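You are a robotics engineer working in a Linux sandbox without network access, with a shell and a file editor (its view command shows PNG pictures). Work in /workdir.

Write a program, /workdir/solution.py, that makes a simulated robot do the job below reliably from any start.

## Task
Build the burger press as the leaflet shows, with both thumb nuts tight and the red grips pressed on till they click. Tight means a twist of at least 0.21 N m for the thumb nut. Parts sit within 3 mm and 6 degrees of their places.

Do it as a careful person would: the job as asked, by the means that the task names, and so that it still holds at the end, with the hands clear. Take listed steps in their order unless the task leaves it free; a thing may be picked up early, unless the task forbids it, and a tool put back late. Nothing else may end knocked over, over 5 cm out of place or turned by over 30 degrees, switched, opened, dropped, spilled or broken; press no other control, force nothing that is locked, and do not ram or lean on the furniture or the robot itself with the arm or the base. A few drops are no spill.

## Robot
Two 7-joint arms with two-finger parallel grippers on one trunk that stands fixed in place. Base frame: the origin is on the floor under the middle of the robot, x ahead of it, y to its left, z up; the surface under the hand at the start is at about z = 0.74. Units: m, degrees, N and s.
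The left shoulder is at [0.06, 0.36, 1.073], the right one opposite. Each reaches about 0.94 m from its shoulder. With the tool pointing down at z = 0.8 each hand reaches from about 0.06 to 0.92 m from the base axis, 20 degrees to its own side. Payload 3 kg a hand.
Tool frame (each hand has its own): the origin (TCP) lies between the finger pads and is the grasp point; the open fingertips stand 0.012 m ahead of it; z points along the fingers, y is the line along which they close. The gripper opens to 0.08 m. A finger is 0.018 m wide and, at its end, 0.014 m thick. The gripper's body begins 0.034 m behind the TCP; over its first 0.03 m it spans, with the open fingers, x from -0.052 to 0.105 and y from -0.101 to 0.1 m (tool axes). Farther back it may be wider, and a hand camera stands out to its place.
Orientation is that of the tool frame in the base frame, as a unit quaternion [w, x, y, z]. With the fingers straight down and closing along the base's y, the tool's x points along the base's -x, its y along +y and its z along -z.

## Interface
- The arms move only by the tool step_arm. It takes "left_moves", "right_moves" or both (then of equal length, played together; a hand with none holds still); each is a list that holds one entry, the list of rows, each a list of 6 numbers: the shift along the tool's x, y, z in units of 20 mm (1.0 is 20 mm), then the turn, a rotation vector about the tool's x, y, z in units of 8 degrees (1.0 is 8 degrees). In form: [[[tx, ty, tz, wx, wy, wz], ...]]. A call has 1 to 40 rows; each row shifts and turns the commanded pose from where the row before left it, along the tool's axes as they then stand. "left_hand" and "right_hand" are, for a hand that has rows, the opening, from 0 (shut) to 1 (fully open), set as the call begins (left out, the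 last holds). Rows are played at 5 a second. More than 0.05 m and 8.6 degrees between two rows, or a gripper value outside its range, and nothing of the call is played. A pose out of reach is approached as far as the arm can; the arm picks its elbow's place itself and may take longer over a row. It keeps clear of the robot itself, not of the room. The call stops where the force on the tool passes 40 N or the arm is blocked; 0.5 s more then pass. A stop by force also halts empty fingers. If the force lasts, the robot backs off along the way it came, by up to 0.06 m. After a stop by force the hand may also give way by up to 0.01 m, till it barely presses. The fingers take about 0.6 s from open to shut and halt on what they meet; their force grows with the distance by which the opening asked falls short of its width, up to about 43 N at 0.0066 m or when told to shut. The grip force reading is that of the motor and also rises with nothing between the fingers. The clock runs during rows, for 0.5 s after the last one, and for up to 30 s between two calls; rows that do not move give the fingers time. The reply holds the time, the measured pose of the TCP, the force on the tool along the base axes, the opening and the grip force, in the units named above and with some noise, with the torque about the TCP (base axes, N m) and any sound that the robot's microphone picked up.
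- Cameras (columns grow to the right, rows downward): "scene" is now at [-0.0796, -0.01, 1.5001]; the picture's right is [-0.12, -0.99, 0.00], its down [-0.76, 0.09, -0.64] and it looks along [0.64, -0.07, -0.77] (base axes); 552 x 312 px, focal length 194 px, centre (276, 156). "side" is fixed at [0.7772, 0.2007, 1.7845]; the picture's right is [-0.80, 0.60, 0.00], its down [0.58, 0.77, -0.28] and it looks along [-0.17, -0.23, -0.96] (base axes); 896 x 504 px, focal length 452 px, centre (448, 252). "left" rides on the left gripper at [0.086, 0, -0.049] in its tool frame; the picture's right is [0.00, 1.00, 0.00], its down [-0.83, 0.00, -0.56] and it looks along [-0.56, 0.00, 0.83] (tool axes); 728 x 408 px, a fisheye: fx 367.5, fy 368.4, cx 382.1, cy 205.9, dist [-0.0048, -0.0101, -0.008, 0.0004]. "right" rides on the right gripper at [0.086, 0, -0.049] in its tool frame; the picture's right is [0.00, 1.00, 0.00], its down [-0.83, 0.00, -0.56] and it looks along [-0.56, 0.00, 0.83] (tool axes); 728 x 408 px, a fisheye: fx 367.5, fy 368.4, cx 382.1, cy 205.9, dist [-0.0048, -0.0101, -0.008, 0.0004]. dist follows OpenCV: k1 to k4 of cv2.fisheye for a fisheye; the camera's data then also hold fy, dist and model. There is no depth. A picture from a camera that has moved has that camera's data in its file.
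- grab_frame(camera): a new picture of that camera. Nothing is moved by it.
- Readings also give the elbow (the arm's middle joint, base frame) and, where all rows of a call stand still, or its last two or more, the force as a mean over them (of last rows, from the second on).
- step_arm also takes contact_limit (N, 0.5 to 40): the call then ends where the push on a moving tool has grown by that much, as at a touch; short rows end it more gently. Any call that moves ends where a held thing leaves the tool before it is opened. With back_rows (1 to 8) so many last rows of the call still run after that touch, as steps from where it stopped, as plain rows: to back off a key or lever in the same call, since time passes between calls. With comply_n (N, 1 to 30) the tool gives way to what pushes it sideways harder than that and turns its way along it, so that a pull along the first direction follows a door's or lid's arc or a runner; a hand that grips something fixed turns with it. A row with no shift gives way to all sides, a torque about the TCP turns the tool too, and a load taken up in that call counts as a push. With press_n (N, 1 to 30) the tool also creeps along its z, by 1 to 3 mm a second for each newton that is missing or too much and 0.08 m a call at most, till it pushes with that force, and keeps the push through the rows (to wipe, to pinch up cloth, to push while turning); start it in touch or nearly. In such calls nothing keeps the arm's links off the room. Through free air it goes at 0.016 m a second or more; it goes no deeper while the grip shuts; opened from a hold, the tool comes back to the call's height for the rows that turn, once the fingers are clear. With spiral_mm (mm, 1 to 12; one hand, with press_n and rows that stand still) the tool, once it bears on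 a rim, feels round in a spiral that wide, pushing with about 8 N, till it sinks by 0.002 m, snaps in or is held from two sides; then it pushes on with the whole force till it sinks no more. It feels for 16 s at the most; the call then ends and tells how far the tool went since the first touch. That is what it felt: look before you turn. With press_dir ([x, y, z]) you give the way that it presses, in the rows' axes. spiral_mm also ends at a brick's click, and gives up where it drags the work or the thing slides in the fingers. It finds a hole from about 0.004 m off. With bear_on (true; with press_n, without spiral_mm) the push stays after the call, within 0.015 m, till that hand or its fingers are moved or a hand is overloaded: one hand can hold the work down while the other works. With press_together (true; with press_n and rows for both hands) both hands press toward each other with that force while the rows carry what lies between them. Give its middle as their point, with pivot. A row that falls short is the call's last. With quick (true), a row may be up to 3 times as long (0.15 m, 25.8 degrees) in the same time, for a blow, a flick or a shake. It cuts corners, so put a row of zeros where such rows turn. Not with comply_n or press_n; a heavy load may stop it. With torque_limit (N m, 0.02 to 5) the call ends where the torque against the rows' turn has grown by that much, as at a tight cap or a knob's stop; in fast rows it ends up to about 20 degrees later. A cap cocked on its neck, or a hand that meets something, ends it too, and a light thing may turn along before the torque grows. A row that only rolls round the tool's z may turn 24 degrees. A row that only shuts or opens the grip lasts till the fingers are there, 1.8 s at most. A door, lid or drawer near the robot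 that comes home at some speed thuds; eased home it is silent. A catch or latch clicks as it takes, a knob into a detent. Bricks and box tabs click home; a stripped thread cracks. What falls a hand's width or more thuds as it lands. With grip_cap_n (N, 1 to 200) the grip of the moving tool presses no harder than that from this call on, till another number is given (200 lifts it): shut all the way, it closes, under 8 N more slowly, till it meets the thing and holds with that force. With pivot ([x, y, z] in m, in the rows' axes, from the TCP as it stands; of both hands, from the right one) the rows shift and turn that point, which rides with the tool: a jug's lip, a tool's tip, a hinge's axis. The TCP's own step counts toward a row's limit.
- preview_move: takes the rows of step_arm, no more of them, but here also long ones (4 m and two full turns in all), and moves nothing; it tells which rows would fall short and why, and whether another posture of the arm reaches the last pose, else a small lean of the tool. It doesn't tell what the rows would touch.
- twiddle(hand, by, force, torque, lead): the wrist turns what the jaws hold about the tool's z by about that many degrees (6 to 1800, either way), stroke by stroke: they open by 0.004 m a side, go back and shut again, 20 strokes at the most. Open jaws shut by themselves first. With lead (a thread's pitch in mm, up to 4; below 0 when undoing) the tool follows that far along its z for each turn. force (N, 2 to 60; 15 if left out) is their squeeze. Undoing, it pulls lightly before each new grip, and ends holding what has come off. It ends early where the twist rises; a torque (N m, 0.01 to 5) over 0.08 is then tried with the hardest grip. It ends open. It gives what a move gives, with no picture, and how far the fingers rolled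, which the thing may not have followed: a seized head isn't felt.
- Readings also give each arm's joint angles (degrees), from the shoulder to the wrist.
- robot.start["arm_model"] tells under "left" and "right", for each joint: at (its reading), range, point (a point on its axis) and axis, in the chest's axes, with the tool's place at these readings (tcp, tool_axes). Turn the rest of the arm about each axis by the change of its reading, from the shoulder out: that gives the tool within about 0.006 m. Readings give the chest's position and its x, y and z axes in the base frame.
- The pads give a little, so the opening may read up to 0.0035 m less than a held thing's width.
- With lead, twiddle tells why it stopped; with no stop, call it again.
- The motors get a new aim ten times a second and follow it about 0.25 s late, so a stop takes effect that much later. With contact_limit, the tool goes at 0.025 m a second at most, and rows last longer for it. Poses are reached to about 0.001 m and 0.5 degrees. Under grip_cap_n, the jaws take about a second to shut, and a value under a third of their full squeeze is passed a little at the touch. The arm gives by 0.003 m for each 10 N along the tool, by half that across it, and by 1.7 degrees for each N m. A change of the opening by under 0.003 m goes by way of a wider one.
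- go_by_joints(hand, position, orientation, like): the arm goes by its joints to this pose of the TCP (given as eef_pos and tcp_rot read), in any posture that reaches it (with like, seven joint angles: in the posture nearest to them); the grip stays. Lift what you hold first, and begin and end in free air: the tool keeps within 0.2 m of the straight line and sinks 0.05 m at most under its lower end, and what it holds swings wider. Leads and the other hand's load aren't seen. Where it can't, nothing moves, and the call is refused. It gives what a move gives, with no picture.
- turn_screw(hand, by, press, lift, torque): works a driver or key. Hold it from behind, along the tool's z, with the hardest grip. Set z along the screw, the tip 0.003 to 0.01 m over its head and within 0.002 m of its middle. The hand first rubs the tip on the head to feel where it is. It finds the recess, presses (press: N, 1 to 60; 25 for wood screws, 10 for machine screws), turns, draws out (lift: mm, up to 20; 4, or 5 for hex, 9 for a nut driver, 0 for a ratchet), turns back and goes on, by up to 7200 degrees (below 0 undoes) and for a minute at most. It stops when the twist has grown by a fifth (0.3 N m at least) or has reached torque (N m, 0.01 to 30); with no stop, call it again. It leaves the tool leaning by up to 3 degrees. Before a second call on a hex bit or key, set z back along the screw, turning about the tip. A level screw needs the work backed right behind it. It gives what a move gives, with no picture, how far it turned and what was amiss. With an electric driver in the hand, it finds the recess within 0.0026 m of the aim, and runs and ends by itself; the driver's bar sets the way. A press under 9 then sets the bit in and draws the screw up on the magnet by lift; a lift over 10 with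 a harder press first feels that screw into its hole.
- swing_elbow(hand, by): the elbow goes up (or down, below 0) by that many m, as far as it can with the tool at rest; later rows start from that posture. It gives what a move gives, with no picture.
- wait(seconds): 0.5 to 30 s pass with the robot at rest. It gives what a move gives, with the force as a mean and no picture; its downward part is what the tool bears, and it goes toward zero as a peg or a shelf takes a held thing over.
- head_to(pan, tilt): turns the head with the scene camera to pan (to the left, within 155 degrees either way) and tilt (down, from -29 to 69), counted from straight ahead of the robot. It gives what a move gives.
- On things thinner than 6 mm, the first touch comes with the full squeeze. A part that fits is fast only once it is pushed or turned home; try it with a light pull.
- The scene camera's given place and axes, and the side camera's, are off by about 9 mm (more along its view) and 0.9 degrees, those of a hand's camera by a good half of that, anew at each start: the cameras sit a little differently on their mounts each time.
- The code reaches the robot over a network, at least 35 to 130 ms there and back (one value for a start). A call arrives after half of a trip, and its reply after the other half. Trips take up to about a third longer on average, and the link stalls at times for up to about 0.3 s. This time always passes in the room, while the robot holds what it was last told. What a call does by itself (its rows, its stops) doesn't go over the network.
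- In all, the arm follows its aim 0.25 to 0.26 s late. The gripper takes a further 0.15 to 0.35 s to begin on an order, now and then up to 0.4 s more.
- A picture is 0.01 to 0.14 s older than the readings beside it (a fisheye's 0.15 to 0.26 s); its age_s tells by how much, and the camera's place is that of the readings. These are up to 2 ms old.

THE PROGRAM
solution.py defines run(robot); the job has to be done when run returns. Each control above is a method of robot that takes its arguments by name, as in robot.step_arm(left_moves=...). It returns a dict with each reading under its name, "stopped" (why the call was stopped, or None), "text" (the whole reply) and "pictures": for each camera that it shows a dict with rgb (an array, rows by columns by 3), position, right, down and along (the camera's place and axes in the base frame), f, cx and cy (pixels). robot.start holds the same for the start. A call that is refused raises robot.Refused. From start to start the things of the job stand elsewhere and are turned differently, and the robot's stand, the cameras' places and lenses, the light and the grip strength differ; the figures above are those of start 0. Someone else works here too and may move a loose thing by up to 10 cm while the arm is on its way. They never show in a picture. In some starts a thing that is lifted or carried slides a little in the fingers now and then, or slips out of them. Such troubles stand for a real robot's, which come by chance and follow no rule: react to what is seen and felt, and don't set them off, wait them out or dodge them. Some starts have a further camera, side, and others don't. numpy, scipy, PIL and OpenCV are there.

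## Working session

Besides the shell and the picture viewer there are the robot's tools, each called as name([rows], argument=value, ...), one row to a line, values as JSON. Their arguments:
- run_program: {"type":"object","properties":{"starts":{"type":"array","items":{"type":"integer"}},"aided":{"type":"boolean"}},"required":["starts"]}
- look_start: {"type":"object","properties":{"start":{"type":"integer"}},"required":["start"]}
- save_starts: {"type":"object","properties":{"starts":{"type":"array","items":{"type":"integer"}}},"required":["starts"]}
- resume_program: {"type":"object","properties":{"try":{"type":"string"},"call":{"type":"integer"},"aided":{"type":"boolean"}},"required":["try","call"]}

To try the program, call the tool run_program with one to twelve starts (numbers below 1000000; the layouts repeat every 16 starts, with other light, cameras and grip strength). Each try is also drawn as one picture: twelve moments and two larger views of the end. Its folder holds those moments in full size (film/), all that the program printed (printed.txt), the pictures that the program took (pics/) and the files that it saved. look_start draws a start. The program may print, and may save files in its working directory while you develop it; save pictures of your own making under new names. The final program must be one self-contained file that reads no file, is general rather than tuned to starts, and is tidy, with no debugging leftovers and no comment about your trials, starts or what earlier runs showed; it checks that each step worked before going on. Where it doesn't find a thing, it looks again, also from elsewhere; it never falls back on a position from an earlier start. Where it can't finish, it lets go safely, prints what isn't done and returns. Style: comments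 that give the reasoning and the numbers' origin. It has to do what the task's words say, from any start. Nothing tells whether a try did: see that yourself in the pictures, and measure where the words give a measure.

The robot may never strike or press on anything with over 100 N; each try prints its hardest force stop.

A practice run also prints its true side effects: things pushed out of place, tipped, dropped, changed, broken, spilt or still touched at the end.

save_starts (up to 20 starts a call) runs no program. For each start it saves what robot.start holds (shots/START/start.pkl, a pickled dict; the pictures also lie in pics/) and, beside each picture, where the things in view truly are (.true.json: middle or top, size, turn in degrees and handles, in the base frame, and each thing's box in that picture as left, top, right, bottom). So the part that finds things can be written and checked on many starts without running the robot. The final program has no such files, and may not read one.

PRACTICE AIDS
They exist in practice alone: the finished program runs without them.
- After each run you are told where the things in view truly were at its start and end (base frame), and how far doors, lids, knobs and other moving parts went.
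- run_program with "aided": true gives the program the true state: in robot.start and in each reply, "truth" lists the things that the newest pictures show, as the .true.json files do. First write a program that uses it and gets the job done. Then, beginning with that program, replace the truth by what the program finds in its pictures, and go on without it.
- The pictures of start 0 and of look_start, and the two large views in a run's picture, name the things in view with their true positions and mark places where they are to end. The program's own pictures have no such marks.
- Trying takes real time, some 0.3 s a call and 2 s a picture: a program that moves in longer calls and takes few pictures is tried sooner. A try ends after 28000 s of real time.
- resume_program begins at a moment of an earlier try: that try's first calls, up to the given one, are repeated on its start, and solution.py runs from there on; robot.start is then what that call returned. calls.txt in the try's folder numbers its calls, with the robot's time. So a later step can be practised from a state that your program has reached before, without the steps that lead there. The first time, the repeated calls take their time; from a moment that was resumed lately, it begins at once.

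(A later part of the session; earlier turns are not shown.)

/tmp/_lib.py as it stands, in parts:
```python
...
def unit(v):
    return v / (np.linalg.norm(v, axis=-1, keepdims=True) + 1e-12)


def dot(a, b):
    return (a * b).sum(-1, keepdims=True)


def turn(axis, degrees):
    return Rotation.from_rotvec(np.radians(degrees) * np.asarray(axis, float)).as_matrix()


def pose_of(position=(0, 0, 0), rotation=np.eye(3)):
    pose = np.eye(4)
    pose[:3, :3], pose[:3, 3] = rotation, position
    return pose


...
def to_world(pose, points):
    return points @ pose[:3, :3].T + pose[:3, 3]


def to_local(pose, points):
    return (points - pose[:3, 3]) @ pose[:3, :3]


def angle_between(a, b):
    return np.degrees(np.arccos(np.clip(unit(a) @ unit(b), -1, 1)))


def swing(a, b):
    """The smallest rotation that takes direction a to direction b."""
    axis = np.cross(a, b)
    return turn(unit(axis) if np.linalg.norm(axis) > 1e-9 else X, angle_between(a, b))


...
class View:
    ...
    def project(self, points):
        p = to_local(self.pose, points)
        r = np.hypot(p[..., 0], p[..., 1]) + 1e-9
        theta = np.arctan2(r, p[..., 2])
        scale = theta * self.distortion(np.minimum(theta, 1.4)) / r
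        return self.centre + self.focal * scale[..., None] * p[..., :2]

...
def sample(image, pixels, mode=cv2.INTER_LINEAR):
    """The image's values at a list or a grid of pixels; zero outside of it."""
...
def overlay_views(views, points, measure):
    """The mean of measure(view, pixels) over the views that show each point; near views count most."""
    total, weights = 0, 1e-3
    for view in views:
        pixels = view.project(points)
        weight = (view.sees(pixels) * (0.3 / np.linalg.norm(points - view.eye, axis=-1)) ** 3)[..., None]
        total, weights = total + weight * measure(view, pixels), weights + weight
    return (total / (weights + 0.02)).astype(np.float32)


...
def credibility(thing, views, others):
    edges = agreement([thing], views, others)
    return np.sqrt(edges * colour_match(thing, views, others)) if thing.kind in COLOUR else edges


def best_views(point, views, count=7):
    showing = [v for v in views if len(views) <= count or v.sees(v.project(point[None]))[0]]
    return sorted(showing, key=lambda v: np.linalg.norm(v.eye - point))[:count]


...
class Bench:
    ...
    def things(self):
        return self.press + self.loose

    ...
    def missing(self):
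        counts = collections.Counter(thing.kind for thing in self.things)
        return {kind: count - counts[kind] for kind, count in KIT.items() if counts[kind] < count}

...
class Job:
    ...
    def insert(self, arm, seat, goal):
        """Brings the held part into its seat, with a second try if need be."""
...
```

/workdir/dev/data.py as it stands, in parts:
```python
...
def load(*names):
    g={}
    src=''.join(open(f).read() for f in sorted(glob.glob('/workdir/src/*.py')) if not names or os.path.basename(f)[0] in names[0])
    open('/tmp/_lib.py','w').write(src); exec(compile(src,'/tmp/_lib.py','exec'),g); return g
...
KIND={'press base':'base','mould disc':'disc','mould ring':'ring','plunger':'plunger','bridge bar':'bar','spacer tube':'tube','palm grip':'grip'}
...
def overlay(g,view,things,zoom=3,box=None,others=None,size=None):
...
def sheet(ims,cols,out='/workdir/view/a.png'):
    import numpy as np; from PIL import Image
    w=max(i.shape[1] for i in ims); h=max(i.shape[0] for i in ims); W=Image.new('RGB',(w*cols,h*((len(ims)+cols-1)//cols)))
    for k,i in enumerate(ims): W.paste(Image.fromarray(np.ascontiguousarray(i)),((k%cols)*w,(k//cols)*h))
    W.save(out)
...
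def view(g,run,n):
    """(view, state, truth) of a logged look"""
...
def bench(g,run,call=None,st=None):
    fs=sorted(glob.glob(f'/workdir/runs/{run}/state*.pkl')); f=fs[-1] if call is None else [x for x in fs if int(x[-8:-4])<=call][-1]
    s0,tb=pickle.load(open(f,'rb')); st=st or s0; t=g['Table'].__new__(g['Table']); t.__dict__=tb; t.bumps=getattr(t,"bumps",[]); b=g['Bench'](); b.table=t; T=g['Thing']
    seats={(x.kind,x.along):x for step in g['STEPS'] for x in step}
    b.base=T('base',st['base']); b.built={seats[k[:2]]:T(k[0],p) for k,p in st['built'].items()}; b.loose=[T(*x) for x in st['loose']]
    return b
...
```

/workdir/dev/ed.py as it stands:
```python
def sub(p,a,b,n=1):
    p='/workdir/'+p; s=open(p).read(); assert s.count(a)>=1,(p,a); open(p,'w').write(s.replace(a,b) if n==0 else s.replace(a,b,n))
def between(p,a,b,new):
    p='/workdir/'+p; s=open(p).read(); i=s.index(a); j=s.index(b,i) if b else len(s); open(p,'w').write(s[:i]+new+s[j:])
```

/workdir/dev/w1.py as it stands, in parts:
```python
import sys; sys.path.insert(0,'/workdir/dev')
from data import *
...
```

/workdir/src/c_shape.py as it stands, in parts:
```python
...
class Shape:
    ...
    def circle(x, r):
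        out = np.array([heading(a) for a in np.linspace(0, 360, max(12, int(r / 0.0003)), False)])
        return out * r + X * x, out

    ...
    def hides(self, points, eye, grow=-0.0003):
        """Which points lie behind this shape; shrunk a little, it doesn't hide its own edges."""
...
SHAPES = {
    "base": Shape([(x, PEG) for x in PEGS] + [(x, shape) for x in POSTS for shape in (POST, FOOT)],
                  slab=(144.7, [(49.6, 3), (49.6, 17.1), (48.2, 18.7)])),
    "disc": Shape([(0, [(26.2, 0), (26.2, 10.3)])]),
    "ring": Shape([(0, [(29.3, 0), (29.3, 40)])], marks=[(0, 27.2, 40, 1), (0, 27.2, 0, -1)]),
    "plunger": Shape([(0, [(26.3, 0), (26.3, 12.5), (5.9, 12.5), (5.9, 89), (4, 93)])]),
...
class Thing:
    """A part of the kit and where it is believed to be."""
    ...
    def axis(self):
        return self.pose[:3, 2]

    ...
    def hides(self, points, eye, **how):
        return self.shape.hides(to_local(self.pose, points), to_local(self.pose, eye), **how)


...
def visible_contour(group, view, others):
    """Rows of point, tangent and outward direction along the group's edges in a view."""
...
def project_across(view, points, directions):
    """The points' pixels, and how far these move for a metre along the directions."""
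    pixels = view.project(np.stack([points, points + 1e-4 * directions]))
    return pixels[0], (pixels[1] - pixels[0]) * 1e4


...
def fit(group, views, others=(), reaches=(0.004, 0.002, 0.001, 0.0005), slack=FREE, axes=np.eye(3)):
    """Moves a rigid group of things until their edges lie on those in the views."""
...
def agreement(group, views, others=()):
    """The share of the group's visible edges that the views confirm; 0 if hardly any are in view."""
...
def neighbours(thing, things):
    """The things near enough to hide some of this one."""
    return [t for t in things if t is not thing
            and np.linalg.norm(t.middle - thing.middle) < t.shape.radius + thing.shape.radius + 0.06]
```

```bash
cd /workdir; cat src/f_plan.py
```

```text
# ---------------------------------------------------------------- reach and room

SHOULDER = {"left": np.array([0.06, 0.36, 1.073]), "right": np.array([0.06, -0.36, 1.073])}
DOWN = turn(Y, 180)             # fingers straight down, closing along y
SPINS = np.array([pose_of(rotation=turn(Z, angle)) for angle in range(0, 360, 10)])
GAP = 0.003                     # the least that the hand keeps from anything
PLAYS = (0.01, 0.006, 0.004)    # between an open finger and the part, the more the better


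def posture(hand, tools):
    """How an arm stands, elbow up, with its tool at these poses; the sizes are the arm model's.

    Gives the wrist's centre, the axis that the wrist bends about, and the last three joints.
    """
    x, y, z, position = np.moveaxis(tools[..., :3, :], -1, 0)
    flange = position - 0.207 * z
    forearm = unit(flange - SHOULDER[hand])
    level = unit(np.cross(Z, forearm))
    for _ in range(6):
        # With its wrist nearly straight, the arm swings the elbow rather than rolls the forearm.
        out = unit(forearm - z * dot(forearm, z) + 0.6 * np.cross(z, level) * dot(forearm, z) ** 4)
        wrist = flange - 0.088 * out
        span = np.linalg.norm(wrist - SHOULDER[hand], axis=-1, keepdims=True)
        along = (wrist - SHOULDER[hand]) / span
        dip = np.arccos(np.clip((0.3928 ** 2 + span ** 2 - 0.3266 ** 2) / (0.7856 * span), -1, 1)) + 0.211
        forearm = along * np.cos(dip) + np.cross(unit(np.cross(Z, along)), along) * np.sin(dip)
    hinge, mirror = np.cross(out, z), -1 if hand == "left" else 1
    fifth, sixth, seventh = np.degrees([np.arccos(np.clip(dot(hinge, level), -1, 1)),
                                        np.arctan2(dot(forearm, out), dot(forearm, z)),
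                                        np.arctan2(mirror * dot(out, y), -dot(out, x))])[..., 0]
    return wrist, hinge, fifth, sixth, (seventh + 225) % 360 - 180      # counted from mid-range, -45


def strain(hand, tools):
    """What these tool poses cost an arm; infinite beyond its reach or near its joints' ends."""
    wrist, _, fifth, sixth, seventh = posture(hand, tools)
    span = np.linalg.norm(wrist - SHOULDER[hand], axis=-1)      # 0.719 with the arm stretched
    tilt = np.degrees(np.arccos(np.clip(-tools[..., 2, 2], -1, 1)))
    cost = ((tilt / 30) ** 2 + span + (np.maximum(span - 0.68, 0) / 0.025) ** 2 + (fifth / 80) ** 4
            + (np.maximum(25 - sixth, 0) / 25) ** 2 + (seventh / 115) ** 4)
    possible = (span < 0.715) & (fifth < 110) & (sixth > -20) & (abs(seventh) < 135)
    return np.where(possible, cost, np.inf)


def hand_boxes(opening):
    """The low and the high corners of boxes round one half of the hand (y > 0), in the tool frame."""
    pad = opening / 2
    boxes = np.array([(-0.008, pad, -0.008, 0.008, pad + 0.016, 0.01),          # fingertip
                      (-0.011, pad, -0.02, 0.011, pad + 0.022, -0.008),         # finger
                      (-0.011, pad, -0.034, 0.011, pad + 0.028, -0.02),
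                      (-0.021, 0, -0.11, 0.021, 0.101, -0.034),                 # body
                      (-0.027, 0, -0.11, 0.027, 0.065, -0.058),                 # which swells toward
                      (-0.031, 0, -0.11, 0.031, 0.03, -0.078),                  # its flange
                      (-0.053, 0, -0.11, -0.021, 0.018, -0.046),                # box on its back
                      (0.021, 0, -0.11, 0.07, 0.016, -0.064),                   # camera's stalk
                      (0.067, 0, -0.12, 0.116, 0.022, -0.041),                  # camera
                      (-0.046, 0, -0.2, 0.046, 0.101, -0.108)])                 # last link
    return boxes[:, :3], boxes[:, 3:]


def hand_corners(opening):
    half = np.array([list(itertools.product(*np.transpose(box))) for box in zip(*hand_boxes(opening))])
    return np.concatenate([half, half * [1, -1, 1]], 1)


def closeness(gaps):
    """What it costs to pass things by these gaps; from 12 mm on, nothing."""
    return np.where(gaps < GAP, np.inf, 2 * np.maximum(1 - gaps / 0.012, 0) ** 2)


class Room:
    """What a hand may run into near one point.

    All things stand on the table, so a hand that has room at a pose also has room above it.
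    """

    def __init__(self, table, things, point):
        clouds = [to_world(thing.pose, thing.shape.surface) for thing in things] + [table.clutter]
        clouds = [cloud[np.linalg.norm(cloud - point, axis=1) < 0.34] for cloud in clouds]
        self.table, self.points, self.count = table, np.vstack(clouds), len(clouds)
        self.owner = np.repeat(np.arange(len(clouds)), [len(cloud) for cloud in clouds])

    def ground(self, tools, opening):
        """What it costs to come this close to the table or the mat."""
        corners = np.einsum("nij,bcj->nbci", tools[:, :3, :3], hand_corners(opening)) + tools[:, None, None, :3, 3]
        gaps = (corners[..., 2] - self.table.level(corners, margin=GAP)).min(-1)
        return np.where(gaps[:, 0] < GAP, np.inf, closeness(0.6 * gaps[:, 1:]).sum(1))

    def cost(self, hand, tool, opening):
        """What it costs to come this close to the things and the clutter."""
        local = to_local(tool, self.points)
        local[:, 1] = abs(local[:, 1])
        near = (local[:, 2] < 0.022) & (local[:, 1] < 0.115) & (abs(local[:, 0] - 0.032) < 0.097)
        low, high = hand_boxes(opening)
        outside = np.maximum(np.maximum(low - local[near, None], local[near, None] - high), 0)
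        gaps = np.ones(self.count)
        np.minimum.at(gaps, self.owner[near], np.sqrt((outside ** 2).sum(-1).min(1)))
        # The wrist is a drum 0.16 m long and 0.058 m in radius, and less well placed than the hand.
        wrist, hinge = posture(hand, tool)[:2]
        offsets = self.points - wrist
        offsets -= np.clip(offsets @ hinge, -0.08, 0.08)[:, None] * hinge
        lowest = wrist[2] - 0.08 * abs(hinge[2]) - MAT_Z
        wrist_gap = min(np.sqrt((offsets ** 2).sum(1).min(initial=1)), lowest) - 0.058
        # The clutter is drawn generously, so the hand may go right up to it if nothing else will do.
        squeeze = 6 * max(1 - gaps[-1] / 0.016, 0) ** 2 if gaps[-1] > 0 else np.inf
        blocked = sum(distance(tool, bump) < 0.022 and min(abs(np.diag(tool.T @ bump)[1:3])) > 0.95
                      for bump in self.table.bumps)
        return closeness(np.r_[gaps[:-1], 0.3 * wrist_gap]).sum() + squeeze + 8 * blocked


# ---------------------------------------------------------------- choosing how to hold a part

# Where the pads may hold a part: from which height, to which, its width there, and the heights
# on its axis that the tool may aim at.
HOLDS = {"disc": (0, 0.0103, 0.052, (0.005, 0.0137, 0.015, 0.0165)),
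         "ring": (0, 0.04, 0.059, (0.02, 0.03, 0.038)),
         "plunger": (0.02, 0.089, 0.0118, (0.05, 0.07, 0.083)),
         "tube": (0, 0.07, 0.02, (0.05, 0.061, 0.068)),
         "bar": (0, 0.012, 0.03, (0.0137, 0.015, 0.0165)),
         "nut": (0.006, 0.018, 0.031, (0.012, 0.016, 0.019)),
         "grip": (0.015, 0.026, 0.036, (0.02, 0.025))}


def width_of(kind):
    return HOLDS[kind][2]


def touch(kind, tool):
    """Over what length the pads of a tool at this pose, in a part's frame, touch the part."""
    low, high, width, _ = HOLDS[kind]
    lines = np.outer(np.linspace(low, high, 100), Z) + X * tool[0, 3] * (kind == "bar") + Y * [[[width / 2]], [[-width / 2]]]
    x, _, z = np.moveaxis(to_local(tool, lines), -1, 0)
    return ((abs(x) < 0.007) & (z > -0.008) & (z < 0.012)).mean(1).min() * (high - low)


@functools.cache
def holds_of(kind):
    """Tool poses in a part's frame, closing square to its axis, and what each costs in firmness."""
    holds, costs = [], []
    # The bar may be held a little off its middle: the pads bear the torque of its 3.5 N.
    asides = (0, -0.015, 0.015) if kind == "bar" else (0,)
    for pitch, height, back, aside in itertools.product(range(-176, 180, 8), HOLDS[kind][3], (0, 0.005, 0.009), asides):
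        rotation = turn(Y, pitch) @ DOWN
        tool = pose_of(Z * height + X * aside - back * rotation[:, 2], rotation)
        if touch(kind, tool) > 0.0055 and (back == 0 or abs(pitch) > 20):
            holds.append(tool)
            costs.append(2 * max(1 - touch(kind, tool) / 0.012, 0) + 60 * (back + abs(aside)))
    return np.array(holds), np.array(costs)


@functools.cache
def pinches():
    """Holds that do for sliding the bar: anywhere along it, even with the pads a little askew."""
    holds, tips = [], hand_corners(width_of("bar") + 2 * PLAYS[-1])[0]
    for pitch, roll, aside in itertools.product(range(-24, 25, 8), (-10, -8, -5, 0, 5, 8, 10), np.linspace(-0.135, 0.135, 11)):
        rotation = turn(X, roll) @ turn(Y, pitch) @ DOWN
        holds.append(pose_of((aside, 0, GAP + 0.0004 - (tips @ rotation[2]).min()), rotation))
    holds, touches = np.array(holds), np.array([touch("bar", tool) for tool in holds])
    costs = 5 * (1 - touches / 0.012) + 15 * abs(holds[:, 0, 3])
    return holds[touches > 0.002], costs[touches > 0.002]


def alike_poses(kind, pose):
    """The poses in which a part looks just as it does in this one."""
    across = np.cross(Z, pose[:3, 2])
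    if kind != "bar" and np.linalg.norm(across) > 0.1:      # one of them has its y axis level
        pose = pose_of(pose[:3, 3], np.column_stack([np.cross(unit(across), pose[:3, 2]), unit(across), pose[:3, 2]]))
    poses = pose @ (SPINS[::18] if kind == "bar" else SPINS)
    if kind in ENDS_ALIKE and pose[2, 2] < 0.5:
        poses = np.vstack([poses, poses @ pose_of(Z * SHAPES[kind].height, turn(X, 180))])
    return poses


# How the hand comes at a part: its opening, and how far to one side it stays, so that one finger
# draws the part over as they close.
Approach = collections.namedtuple("Approach", "opening drag")


class Site:
    """The ways in which the hands can hold a part at one place.

    The part may be at any of the poses, and the arm has to reach up by rise from there as well.
    """

    def __init__(self, poses, holds, approaches, room, rise):
        self.poses, self.holds, self.approaches, self.room = poses, holds, approaches, room
        self.tools, self.bounds, self.solved = poses @ holds[:, None], {}, {}
        narrowest = min(approach.opening for approach in approaches)
        for hand in HANDS:
            bounds, downward = np.full(self.tools.shape[:2], np.inf), self.tools[..., 2, 2] < -0.1
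            bounds[downward] = strain(hand, self.tools[downward])
            reached = np.isfinite(bounds)
            tools = self.tools[reached]
            bounds[reached] = (np.maximum(bounds[reached], strain(hand, moved(tools, Z * rise)))
                               + room.ground(tools, narrowest))
            self.bounds[hand] = bounds

    def best(self, hand, hold):
        """The lowest cost of a hold here, with the part's pose and the approach that go with it."""
        if (hand, hold) not in self.solved:
            best, bounds = (np.inf, None, None), self.bounds[hand][hold]
            for index, approach in itertools.product(np.argsort(bounds), self.approaches):
                if bounds[index] >= best[0]:
                    break
                tool, cost = moved(self.tools[hold, index], approach.drag), bounds[index] + 50 * np.linalg.norm(approach.drag)
                cost += self.room.cost(hand, tool, approach.opening) if cost < best[0] else 0
                if cost < best[0] and np.isfinite(self.room.ground(tool[None], approach.opening)[0]):
                    best = cost, self.poses[index], approach
            self.solved[hand, hold] = best
        return self.solved[hand, hold]


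# The start and the goal are the part's poses; the hold is the tool's pose in the part's frame.
Plan = collections.namedtuple("Plan", "cost hand hold approach start goal")
NO_PLAN = Plan(np.inf, None, None, None, None, None)


def plan_carry(source, target, costs):
    """The best way to pick a part up at one site so that it can be set down at the other."""
    best = NO_PLAN
    for hand in HANDS:
        bounds = source.bounds[hand].min(1) + target.bounds[hand].min(1) + costs
        for hold in np.argsort(bounds):
            if bounds[hold] >= best.cost:
                break
            cost, start, approach = source.best(hand, hold)
            if cost + costs[hold] + target.bounds[hand][hold].min() < best.cost:
                more, goal, _ = target.best(hand, hold)
                if cost + costs[hold] + more < best.cost:
                    best = Plan(cost + costs[hold] + more, hand, source.holds[hold], approach, start, goal)
    return best
```

```bash
cd /workdir; sed -n 1,81p src/a_head.py; sed -n 63,80p src/b_view.py
```

```text
"""Builds the burger press: discs, rings, plungers, tubes, bar, thumb nuts, grips.

The two hand cameras first survey the table, which also calibrates them.  Every part is then
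found by fitting its outline to the pictures.  Each is looked at again before it is picked up,
measured in the fingers, set down by touch, and checked in its place afterwards.
Units are metres, newtons and degrees; a pose is a 4 x 4 matrix.
"""
import collections
import contextlib
import functools
import itertools

import cv2
import numpy as np
from scipy import linalg, ndimage
from scipy.optimize import least_squares, linear_sum_assignment
from scipy.spatial.transform import Rotation

HANDS = ("left", "right")
X, Y, Z = np.eye(3)


# ---------------------------------------------------------------- poses

def unit(v):
    return v / (np.linalg.norm(v, axis=-1, keepdims=True) + 1e-12)


def dot(a, b):
    return (a * b).sum(-1, keepdims=True)


def turn(axis, degrees):
    return Rotation.from_rotvec(np.radians(degrees) * np.asarray(axis, float)).as_matrix()


def pose_of(position=(0, 0, 0), rotation=np.eye(3)):
    pose = np.eye(4)
    pose[:3, :3], pose[:3, 3] = rotation, position
    return pose


def moved(pose, shift):
    return pose + pose_of(shift) - np.eye(4)


def turned(pose, rotation, pivot):
    return pose_of(pivot - rotation @ pivot, rotation) @ pose


def to_world(pose, points):
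    return points @ pose[:3, :3].T + pose[:3, 3]


def to_local(pose, points):
    return (points - pose[:3, 3]) @ pose[:3, :3]


def angle_between(a, b):
    return np.degrees(np.arccos(np.clip(unit(a) @ unit(b), -1, 1)))


def swing(a, b):
    """The smallest rotation that takes direction a to direction b."""
    axis = np.cross(a, b)
    return turn(unit(axis) if np.linalg.norm(axis) > 1e-9 else X, angle_between(a, b))


def heading(degrees):
    return np.array([np.cos(np.radians(degrees)), np.sin(np.radians(degrees)), 0.0])


def distance(a, b):
    return float(np.linalg.norm(a[:3, 3] - b[:3, 3]))


def turn_between(a, b):
    """The rotation vector, in degrees and in the axes of pose a, that turns it like pose b."""
    return np.degrees(Rotation.from_matrix(a[:3, :3].T @ b[:3, :3]).as_rotvec())


        return np.concatenate([p * (np.sin(theta) / r)[..., None], np.cos(theta)[..., None]], -1)

    def sees(self, pixels):
        return sample(self.usable, pixels, cv2.INTER_NEAREST) > 0


def sample(image, pixels, mode=cv2.INTER_LINEAR):
    """The image's values at a list or a grid of pixels; zero outside of it."""
    grid = np.asarray(pixels, np.float32)
    shape = grid.shape[:-1] + image.shape[2:]
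    if grid.size == 0:
        return np.zeros(shape, image.dtype)
    return cv2.remap(image, grid.reshape(-1, grid.shape[-2], 2), None, mode).reshape(shape)


def calibrate(views):
    """Each hand camera's mount error, from spots that several pictures show; also these spots.
```

```bash
cd /workdir; cp -r src /tmp/src_v3; cat > src/e_stray.py <<'E'
# ---------------------------------------------------------------- finding what has fallen on the press

# A part that has slipped may lean on the press in any way, and the press is as pale as some parts.
# So very many poses are tried at random against the edges that nothing known accounts for.
TURNS = 8                       # edges are sorted into so many directions


def loose_edges(view, things):
    """For each direction, a blurred map of the picture's edges that aren't those of the things."""
    colour = view.rgb.astype(np.float32)
    slope = cv2.Sobel(colour, -1, 1, 0, scale=0.25) + 1j * cv2.Sobel(colour, -1, 0, 1, scale=0.25)
    doubled = (slope ** 2).sum(-1) / (colour.mean(-1) + 50) ** 2
    strength = view.usable * abs(doubled) / (abs(doubled) + 0.13 ** 2)
    explained = np.zeros((TURNS, *strength.shape), np.uint8)
    for thing in things:
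        contour = visible_contour([thing], view, things)
        pixels, along = project_across(view, contour[:, :3], contour[:, 3:6])
        for (x, y), way in zip(np.round(pixels).astype(int).tolist(), np.arctan2(*along.T[::-1]) * TURNS / np.pi):
            for k in (-1, 0, 1):
                cv2.circle(explained[(round(way) + k) % TURNS], (x, y), 3, 1, -1)
    maps = []
    for k in range(TURNS):
        aligned = np.sin(np.angle(doubled) / 2 - np.pi * k / TURNS) ** 16
        maps.append(cv2.GaussianBlur(cv2.dilate(strength * aligned * (1 - explained[k]), np.ones((3, 3))), (0, 0), 1.5))
    # Where edges run every way, as in a ring's reflections, none of them means much.
    return np.array(maps) - 0.5 * np.mean(maps, 0)


@functools.cache
def outlines(kind):
    """Forty points along a round part's edges, as seen from 0.3 m at every 6 degrees from its axis.

    Gives for each how far it lies along the axis and to the side, and the edge's direction there.
    """
    shape, found = SHAPES[kind], []
    for tilt in range(0, 181, 6):
        frame = pose_of(Z * shape.height / 2, turn(Y, -tilt))
        eye = to_world(frame, 0.3 * Z)
        points, tangents, _ = shape.contour(eye)
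        shown = np.flatnonzero(~shape.hides(points, eye))
        shown = shown[np.linspace(0, len(shown) - 1, 40).astype(int)]
        ends = to_local(frame, points[shown] + np.array([0, 1e-4])[:, None, None] * tangents[shown])
        here, there = ends[..., :2] * 0.3 / (0.3 - ends[..., 2:])
        found.append([*here.T, np.arctan2(*(there - here).T[::-1])])
    return np.array(found, np.float32).transpose(1, 0, 2)


def likeness(kind, view, edges, middles, axes):
    """How well round parts with these middles and axes would match a view's loose edges."""
    sight = unit(view.eye - middles)
    lean = np.clip(dot(axes, sight), -1, 1)
    up = unit(axes - lean * sight)
    pixels, (upward, sideways) = project_across(view, middles, np.stack([up, np.cross(sight, up)]))
    along, aside, direction = outlines(kind)[:, np.round(np.degrees(np.arccos(lean[:, 0])) / 6).astype(int)]
    x, y = (np.clip(pixels[:, k, None] + along * upward[:, k, None] + aside * sideways[:, k, None] + 0.5,
                    0, edges.shape[2 - k] - 1).astype(int) for k in (0, 1))
    way = np.round((np.arctan2(*upward.T[::-1])[:, None] - direction) * TURNS / np.pi).astype(int) % TURNS
    return edges[way, y, x].mean(1)


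def stray_guesses(kind, views, base, known):
    """Rough poses of a round part on or beside the press, the most likely first."""
    views = [(view, loose_edges(view, known)) for view in best_views(base.middle, views, 8)]
    random = np.random.default_rng(0)
    middles = to_world(base.pose, random.uniform((-0.2, -0.11, -0.005), (0.2, 0.11, 0.125), (1000000, 3)))
    axes = unit(random.normal(size=middles.shape))
    # The best are kept, and tried again with ever smaller changes.
    for keep, spread in ((6000, 0.003), (3000, 0.002), (2000, 0.001), (2000, 0)):
        scores = np.concatenate([sum(likeness(kind, *view, middles[k:k + 2000], axes[k:k + 2000]) for view in views)
                                 for k in range(0, len(middles), 2000)])
        best = np.argsort(-scores)[:keep]
        middles, axes = (np.repeat(values[best], 12 if spread else 1, 0) for values in (middles, axes))
        middles, axes = random.normal(middles, spread), unit(random.normal(axes, 40 * spread))
    while len(middles):
        yield Thing(kind, pose_of(middles[0] - axes[0] * SHAPES[kind].height / 2, swing(Z, axes[0])))
        other = np.linalg.norm(middles - middles[0], axis=1) + 0.02 * np.linalg.norm(axes - axes[0], axis=1) > 0.012
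        middles, axes = middles[other], axes[other]


E
python3 - <<'E'
import sys; sys.path.insert(0,'/workdir/dev')
from ed import *
sub('/workdir/src/c_shape.py',"""    pixels = view.project(np.stack([points, points + 1e-4 * directions]))
    return pixels[0], (pixels[1] - pixels[0]) * 1e4""","""    pixels = view.project(points)
    return pixels, (view.project(points + 1e-4 * directions) - pixels) * 1e4""")
E
cat > dev/w2.py <<'E'
import sys; sys.path.insert(0,'/workdir/dev')
from data import *
g=load(); globals().update(g); np.set_printoptions(suppress=True,precision=1,linewidth=200)
def scene(s,count=14):
    run=f'023_start{s}' if isinstance(s,int) else s; n=len(glob.glob(f'/workdir/runs/{run}/v*.pkl'))
    V=[view(g,run,k) for k in range(n-count+1,n+1)]
    b=bench(g,run,9999,V[-1][1]); T={}
    for _,_,tr in V:
        for x in tr or []: T[tuple(np.round(x['centre'],3))]=x
    return b,[v for v,_,_ in V],list(T.values())
K=dict(KIND); K['thumb nut']='nut'
def err(t,T):
    c=[x for x in T if K.get(x['name'])==t.kind]
    if not c: return ''
    x=min(c,key=lambda x:np.linalg.norm(t.middle-x['centre'])); return f"err {np.linalg.norm(t.middle-x['centre'])*1000:.1f} tilt {angle_between(t.axis,Z):.0f}/{x['tilt']}"
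if __name__=='__main__':
  ims=[]
  for s in map(int,sys.argv[1:]):
    b,V,T=scene(s); kind=next(iter(b.missing() or {'nut':1})); t0=time.time()
    if s==83: b.loose=[t for t in b.loose if t.kind!='nut']
    G=list(itertools.islice(stray_guesses(kind,V,b.base,b.things),6)); print(s,kind,f'{time.time()-t0:.0f}s'); R=[]
    for t in G:
        e=err(t,T); close,others=best_views(t.middle,V),neighbours(t,b.things)
        fit([t],close,others,(0.003,0.002,0.001,0.0005)); a=agreement([t],close,others); R.append((a,t))
        print('   ',e,'->',err(t,T),f'agr {a:.2f} cred {credibility(t,close,others):.2f}',to_local(b.base.pose,t.middle)*1000)
    t=max(R,key=lambda r:r[0])[1]
    ims+=[overlay(g,v,[t],others=b.things,size=220) for v in best_views(t.middle,V)[:3]]
  sheet(ims,9,f'/workdir/view/w{sys.argv[1]}.png')
E
(python3 dev/w2.py 72 73 74 75 76 77 > /tmp/o1 2>&1 & python3 dev/w2.py 78 79 80 81 82 83 > /tmp/o2 2>&1; wait); cat /tmp/o1 /tmp/o2 | cut -c1-120
```

```text
Traceback (most recent call last):
  File "/workdir/dev/w2.py", line 21, in <module>
    G=list(itertools.islice(stray_guesses(kind,V,b.base,b.things),6)); print(s,kind,f'{time.time()-t0:.0f}s'); R=[]
  File "/tmp/_lib.py", line 905, in stray_guesses
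    scores = np.concatenate([sum(likeness(kind, *view, middles[k:k + 2000], axes[k:k + 2000]) for view in views)
                             ~~~^^^^^^^^^^^^^^^^^^^^^^^^^^^^^^^^^^^^^^^^^^^^^^^^^^^^^^^^^^^^^^^^^^^^^^^^^^^^^^^^
  File "/tmp/_lib.py", line 905, in <genexpr>
    scores = np.concatenate([sum(likeness(kind, *view, middles[k:k + 2000], axes[k:k + 2000]) for view in views)
                                 ~~~~~~~~^^^^^^^^^^^^^^^^^^^^^^^^^^^^^^^^^^^^^^^^^^^^^^^^^^^^
  File "/tmp/_lib.py", line 889, in likeness
    pixels, (upward, sideways) = project_across(view, middles, np.stack([up, np.cross(sight, up)]))
                                 ~~~~~~~~~~~~~~^^^^^^^^^^^^^^^^^^^^^^^^^^^^^^^^^^^^^^^^^^^^^^^^^^^^
  File "/tmp/_lib.py", line 380, in project_across
    pixels = view.project(np.stack([points, points + 1e-4 * directions]))
                          ~~~~~~~~^^^^^^^^^^^^^^^^^^^^^^^^^^^^^^^^^^^^^^
ValueError: all input arrays must have the same shape
Traceback (most recent call last):
  File "/workdir/dev/w2.py", line 21, in <module>
    G=list(itertools.islice(stray_guesses(kind,V,b.base,b.things),6)); print(s,kind,f'{time.time()-t0:.0f}s'); R=[]
  File "/tmp/_lib.py", line 905, in stray_guesses
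    scores = np.concatenate([sum(likeness(kind, *view, middles[k:k + 2000], axes[k:k + 2000]) for view in views)
                             ~~~^^^^^^^^^^^^^^^^^^^^^^^^^^^^^^^^^^^^^^^^^^^^^^^^^^^^^^^^^^^^^^^^^^^^^^^^^^^^^^^^
  File "/tmp/_lib.py", line 905, in <genexpr>
    scores = np.concatenate([sum(likeness(kind, *view, middles[k:k + 2000], axes[k:k + 2000]) for view in views)
                                 ~~~~~~~~^^^^^^^^^^^^^^^^^^^^^^^^^^^^^^^^^^^^^^^^^^^^^^^^^^^^
  File "/tmp/_lib.py", line 889, in likeness
    pixels, (upward, sideways) = project_across(view, middles, np.stack([up, np.cross(sight, up)]))
                                 ~~~~~~~~~~~~~~^^^^^^^^^^^^^^^^^^^^^^^^^^^^^^^^^^^^^^^^^^^^^^^^^^^^
  File "/tmp/_lib.py", line 380, in project_across
    pixels = view.project(np.stack([points, points + 1e-4 * directions]))
                          ~~~~~~~~^^^^^^^^^^^^^^^^^^^^^^^^^^^^^^^^^^^^^^
ValueError: all input arrays must have the same shapeTraceback (most recent call last):
  File "<stdin>", line 3, in <module>
  File "/workdir/dev/ed.py", line 2, in sub
    p='/workdir/'+p; s=open(p).read(); assert s.count(a)>=1,(p,a); open(p,'w').write(s.replace(a,b) if n==0 else s.replace(a,b,n))
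                       ~~~~^^^
FileNotFoundError: [Errno 2] No such file or directory: '/workdir//workdir/src/c_shape.py'
```

```bash
cd /workdir; cat dev/ed.py; python3 - <<'E'
import sys; sys.path.insert(0,'/workdir/dev')
from ed import *
sub('src/c_shape.py',"""    pixels = view.project(np.stack([points, points + 1e-4 * directions]))
    return pixels[0], (pixels[1] - pixels[0]) * 1e4""","""    pixels = view.project(points)
    return pixels, (view.project(points + 1e-4 * directions) - pixels) * 1e4""")
E
export OMP_NUM_THREADS=1 OPENBLAS_NUM_THREADS=1; (python3 dev/w2.py 72 73 74 75 76 77 > /tmp/o1 2>&1 & python3 dev/w2.py 78 79 80 81 82 83 > /tmp/o2 2>&1; wait); cat /tmp/o1 /tmp/o2 | cut -c1-120 | head -90
```

```text
def sub(p,a,b,n=1):
    p='/workdir/'+p; s=open(p).read(); assert s.count(a)>=1,(p,a); open(p,'w').write(s.replace(a,b) if n==0 else s.replace(a,b,n))
def between(p,a,b,new):
    p='/workdir/'+p; s=open(p).read(); i=s.index(a); j=s.index(b,i) if b else len(s); open(p,'w').write(s[:i]+new+s[j:])
72 disc 13s
    err 0.8 tilt 172/6 -> err 0.7 tilt 174/6 agr 0.76 cred 0.86 [ 59.8 -19.6  26.4]
    err 0.7 tilt 6/6 -> err 0.7 tilt 6/6 agr 0.76 cred 0.86 [ 59.8 -19.6  26.4]
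    err 5.4 tilt 166/6 -> err 2.9 tilt 173/6 agr 0.64 cred 0.79 [ 59.4 -19.1  24.3]
    err 5.0 tilt 22/6 -> err 0.7 tilt 6/6 agr 0.76 cred 0.86 [ 59.8 -19.6  26.4]
73 plunger 15s
    err 1.3 tilt 43/41 -> err 1.2 tilt 41/41 agr 0.55 cred 0.48 [-96.9 -18.3  81.8]
    err 117.5 tilt 147/41 -> err 120.3 tilt 153/14 agr 0.54 cred 0.00 [-14.    9.7 -12.7]
    err 127.7 tilt 161/41 -> err 127.7 tilt 161/41 agr 0.00 cred 0.00 [ -8.3 -10.3 -11.4]
    err 129.9 tilt 171/14 -> err 129.9 tilt 171/14 agr 0.00 cred 0.00 [  1.5   5.6 -16. ]
    err 8.9 tilt 47/41 -> err 5.6 tilt 48/41 agr 0.31 cred 0.26 [-99.3 -17.   76.5]
    err 142.2 tilt 156/14 -> err 142.2 tilt 156/14 agr 0.00 cred 0.00 [13.  -7.  -9.6]
74 plunger 15s
    err 2.3 tilt 2/0 -> err 0.4 tilt 0/0 agr 0.69 cred 0.46 [ 15.    3.3 105.3]
    err 82.7 tilt 174/0 -> err 80.4 tilt 179/0 agr 0.68 cred 0.33 [14.8  2.8 24.6]
    err 9.0 tilt 14/0 -> err 4.1 tilt 7/0 agr 0.47 cred 0.32 [ 19.1   3.  106. ]
    err 8.6 tilt 13/0 -> err 3.8 tilt 6/0 agr 0.46 cred 0.32 [ 11.4   3.6 105.6]
    err 80.9 tilt 172/0 -> err 80.4 tilt 179/0 agr 0.68 cred 0.33 [14.6  3.  24.6]
    err 79.9 tilt 172/0 -> err 80.4 tilt 179/0 agr 0.68 cred 0.32 [14.7  2.9 24.6]
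75 nut 15s
     ->  agr 0.17 cred 0.06 [108.8  88.4  24.3]
     ->  agr 0.12 cred 0.00 [126.2 103.    4.1]
     ->  agr 0.72 cred 0.75 [-136.4  -44.9   27.3]
     ->  agr 0.16 cred 0.06 [115.1  97.1  34.4]
     ->  agr 0.16 cred 0.02 [118.6  95.1   5.5]
     ->  agr 0.14 cred 0.09 [113.6  67.    5.1]
76 disc 15s
    err 1.0 tilt 11/8 -> err 1.2 tilt 8/8 agr 0.73 cred 0.85 [-72.3  16.3  26.8]
    err 2.2 tilt 172/8 -> err 1.2 tilt 172/8 agr 0.72 cred 0.84 [-72.3  16.3  26.8]
    err 5.8 tilt 16/8 -> err 2.3 tilt 7/8 agr 0.66 cred 0.81 [-71.7  16.2  25.9]
    err 7.3 tilt 157/8 -> err 5.0 tilt 163/8 agr 0.57 cred 0.74 [-72.6  15.6  23. ]
    err 7.5 tilt 14/8 -> err 1.3 tilt 8/8 agr 0.72 cred 0.85 [-72.3  16.2  26.8]
    err 2.1 tilt 154/8 -> err 0.8 tilt 153/8 agr 0.54 cred 0.69 [-71.9  16.3  27.7]
77 ring 16s
    err 1.0 tilt 12/13 -> err 0.7 tilt 13/13 agr 0.63 cred 0.63 [-25.1  28.9  44.9]
    err 1.6 tilt 172/13 -> err 0.7 tilt 167/13 agr 0.63 cred 0.63 [-25.2  28.9  44.9]
    err 5.6 tilt 156/13 -> err 0.7 tilt 167/13 agr 0.63 cred 0.63 [-25.1  28.8  44.8]
    err 6.5 tilt 8/13 -> err 0.6 tilt 13/13 agr 0.63 cred 0.63 [-25.2  28.9  44.9]
78 plunger 13s
    err 258.5 tilt 144/0 -> err 258.5 tilt 144/0 agr 0.00 cred 0.00 [54.9 -5.6 -8.9]
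    err 265.3 tilt 167/105 -> err 265.3 tilt 167/105 agr 0.00 cred 0.00 [ 84.7  -6.8 -13.6]
    err 265.7 tilt 147/0 -> err 265.4 tilt 148/0 agr 0.35 cred 0.00 [ 60.2 -13.3  -9. ]
    err 217.8 tilt 159/0 -> err 219.2 tilt 157/0 agr 0.00 cred 0.00 [ 11.4  -8.4 -12.2]
    err 256.3 tilt 168/105 -> err 255.0 tilt 166/105 agr 0.52 cred 0.00 [ 74.6   3.6 -13.6]
    err 145.2 tilt 155/0 -> err 141.8 tilt 163/0 agr 0.15 cred 0.00 [-76.4 -10.1  -8.6]
79 nut 14s
     ->  agr 0.24 cred 0.05 [-97.9  87.2   6.5]
     ->  agr 0.25 cred 0.05 [-115.6   87.2    7.2]
     ->  agr 0.22 cred 0.09 [-86.4  86.6  24.1]
     ->  agr 0.21 cred 0.11 [-96.1  90.  -15.7]
     ->  agr 0.22 cred 0.03 [-139.6   87.5    4.4]
     ->  agr 0.22 cred 0.03 [-99.5  93.3   5.5]
80 disc 14s
    err 1.7 tilt 4/1 -> err 1.2 tilt 2/1 agr 0.67 cred 0.81 [33.2 45.2 24.1]
    err 2.3 tilt 174/1 -> err 1.3 tilt 178/1 agr 0.66 cred 0.81 [33.1 45.1 23.9]
    err 6.7 tilt 20/1 -> err 1.2 tilt 2/1 agr 0.67 cred 0.81 [33.2 45.2 24.1]
    err 4.0 tilt 163/1 -> err 1.2 tilt 178/1 agr 0.67 cred 0.81 [33.2 45.2 24.1]
    err 2.7 tilt 160/1 -> err 2.2 tilt 165/1 agr 0.60 cred 0.74 [32.9 44.3 26.8]
    err 6.9 tilt 16/1 -> err 1.2 tilt 2/1 agr 0.67 cred 0.81 [33.2 45.2 24.1]
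81 ring 15s
    err 1.3 tilt 12/13 -> err 0.2 tilt 13/13 agr 0.64 cred 0.64 [-20.1  30.1  44.9]
    err 2.3 tilt 170/13 -> err 0.2 tilt 167/13 agr 0.64 cred 0.64 [-20.1  30.1  44.8]
    err 5.3 tilt 156/13 -> err 0.2 tilt 167/13 agr 0.64 cred 0.64 [-20.1  30.1  44.8]
    err 5.4 tilt 27/13 -> err 0.2 tilt 13/13 agr 0.64 cred 0.64 [-20.1  30.1  44.8]
    err 6.7 tilt 16/13 -> err 0.1 tilt 13/13 agr 0.64 cred 0.64 [-20.1  30.1  44.9]
    err 7.1 tilt 26/13 -> err 0.3 tilt 13/13 agr 0.64 cred 0.64 [-20.1  30.1  44.7]
82 plunger 16s
    err 0.8 tilt 16/16 -> err 0.6 tilt 16/16 agr 0.53 cred 0.37 [-8.7 -8.  81.5]
    err 128.7 tilt 161/16 -> err 128.7 tilt 161/16 agr 0.00 cred 0.00 [ 76.9 -11.6 -13.9]
    err 121.2 tilt 152/16 -> err 129.2 tilt 160/16 agr 0.49 cred 0.00 [ 72.8 -13.8 -18. ]
    err 128.9 tilt 171/16 -> err 127.7 tilt 174/16 agr 0.43 cred 0.00 [ 72.3  -0.6 -16.4]
    err 131.8 tilt 145/16 -> err 136.6 tilt 153/16 agr 0.35 cred 0.00 [ 86.7 -15.8 -15.4]
    err 116.6 tilt 170/16 -> err 116.6 tilt 170/16 agr 0.00 cred 0.00 [-74.5  -3.  -14.2]
83 nut 13s
     ->  agr 0.64 cred 0.60 [-161.     0.5    5.6]
     ->  agr 0.48 cred 0.60 [-161.9   -1.4   -1.3]
     ->  agr 0.63 cred 0.58 [-161.     0.5    5.5]
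     ->  agr 0.63 cred 0.60 [-161.     0.5    5.6]
     ->  agr 0.52 cred 0.59 [-160.8    0.6   -0.6]
     ->  agr 0.43 cred 0.49 [-161.1   -1.    -1. ]
```

```bash
cd /workdir; cat > dev/w3.py <<'E'
import sys; sys.path.insert(0,'/workdir/dev')
from w2 import *
G=np.stack(np.meshgrid(np.arange(0.05,1.15,.002),np.arange(-1.0,0.85,.002),indexing='ij'),-1); ims=[]
for s in (78,79):
    b,V,T=scene(s,14); P=np.dstack([G,np.full(G.shape[:2],.755)])
    im=overlay_views(V,P,lambda v,p:sample(v.rgb,p)).astype(np.uint8)
    for x in (.2,.3,.4,1.0): im[int((x-.05)/.002),::4]=(255,0,0)
    ims.append(im[::-1,::-1])
sheet(ims,2)
E
python3 dev/w3.py
```

```text
(no output)
```

View /workdir/view/a.png

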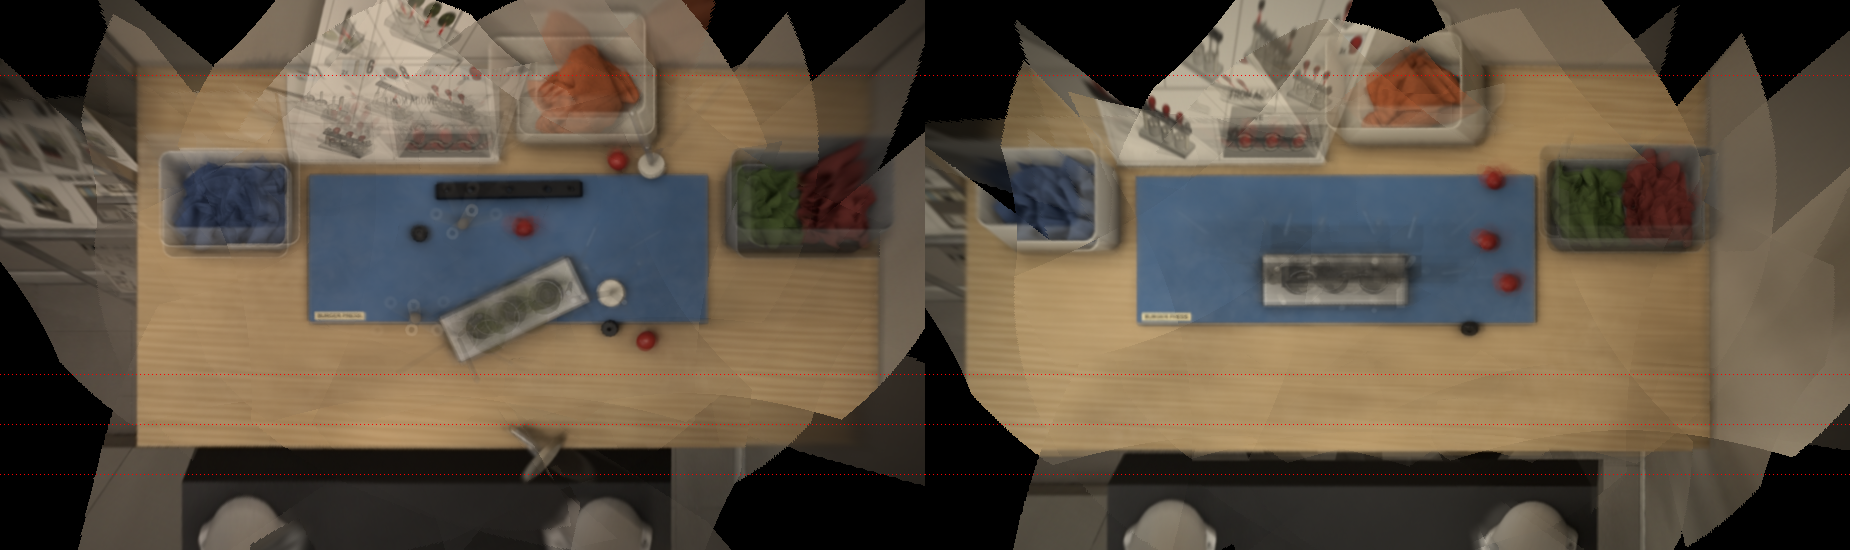

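```bash
cd /workdir; grep -n -B6 "nut DROPPED" runs/023_start79/log.txt | cut -c1-210; cat > dev/w4.py <<'E'
import sys; sys.path.insert(0,'/workdir/dev')
from w2 import *
b,V,T=scene(79,42); c=b.base.middle; ims=[]
for v in best_views(c,V,18):
    u=v.project(c[None])[0]; r=0.19*367/np.linalg.norm(v.eye-c)
    ims.append(overlay(g,v,[],box=(u[0]-r,u[1]-r*.7,2*r,1.4*r),size=330))
sheet(ims,6)
E
python3 dev/w4.py
```

```text
469-    miss [0.3, 0.9, 0.5] [0.1, 0.2, -0.1]
470- #475 768.3 l 2 {'left_hand': 0.0} [0.4828, -0.1407, 0.7605] F [0.3, -0.4, 0.1] w 0.0309 j [102, -58, 36, -94] 
471- #476 771.1 l 11  [0.483, -0.1389, 0.9208] F [0.6, -0.1, -0.6] w 0.0309 j [108, -45, 46, -106] 
472- #477 774.8 l 16  [0.5709, 0.1085, 0.9209] F [0.3, -0.5, 0.1] w 0.0309 j [134, 16, 18, -80] 
473- #478 776.0 l 3 {'left_hand': 0.49} [0.5894, 0.1561, 0.9223] F [-1.0, -0.9, 1.0] w 0.0392 j [132, 29, 24, -77] heard: thud
474- #480 780.3 l 2 {'left_hand': 0.0} [0.5893, 0.1564, 0.9221] F [-1.0, 0.1, 0.5] w 0.0002 j [132, 28, 24, -77] 
475:TROUBLE the nut DROPPED phase 1 row 16/19
```

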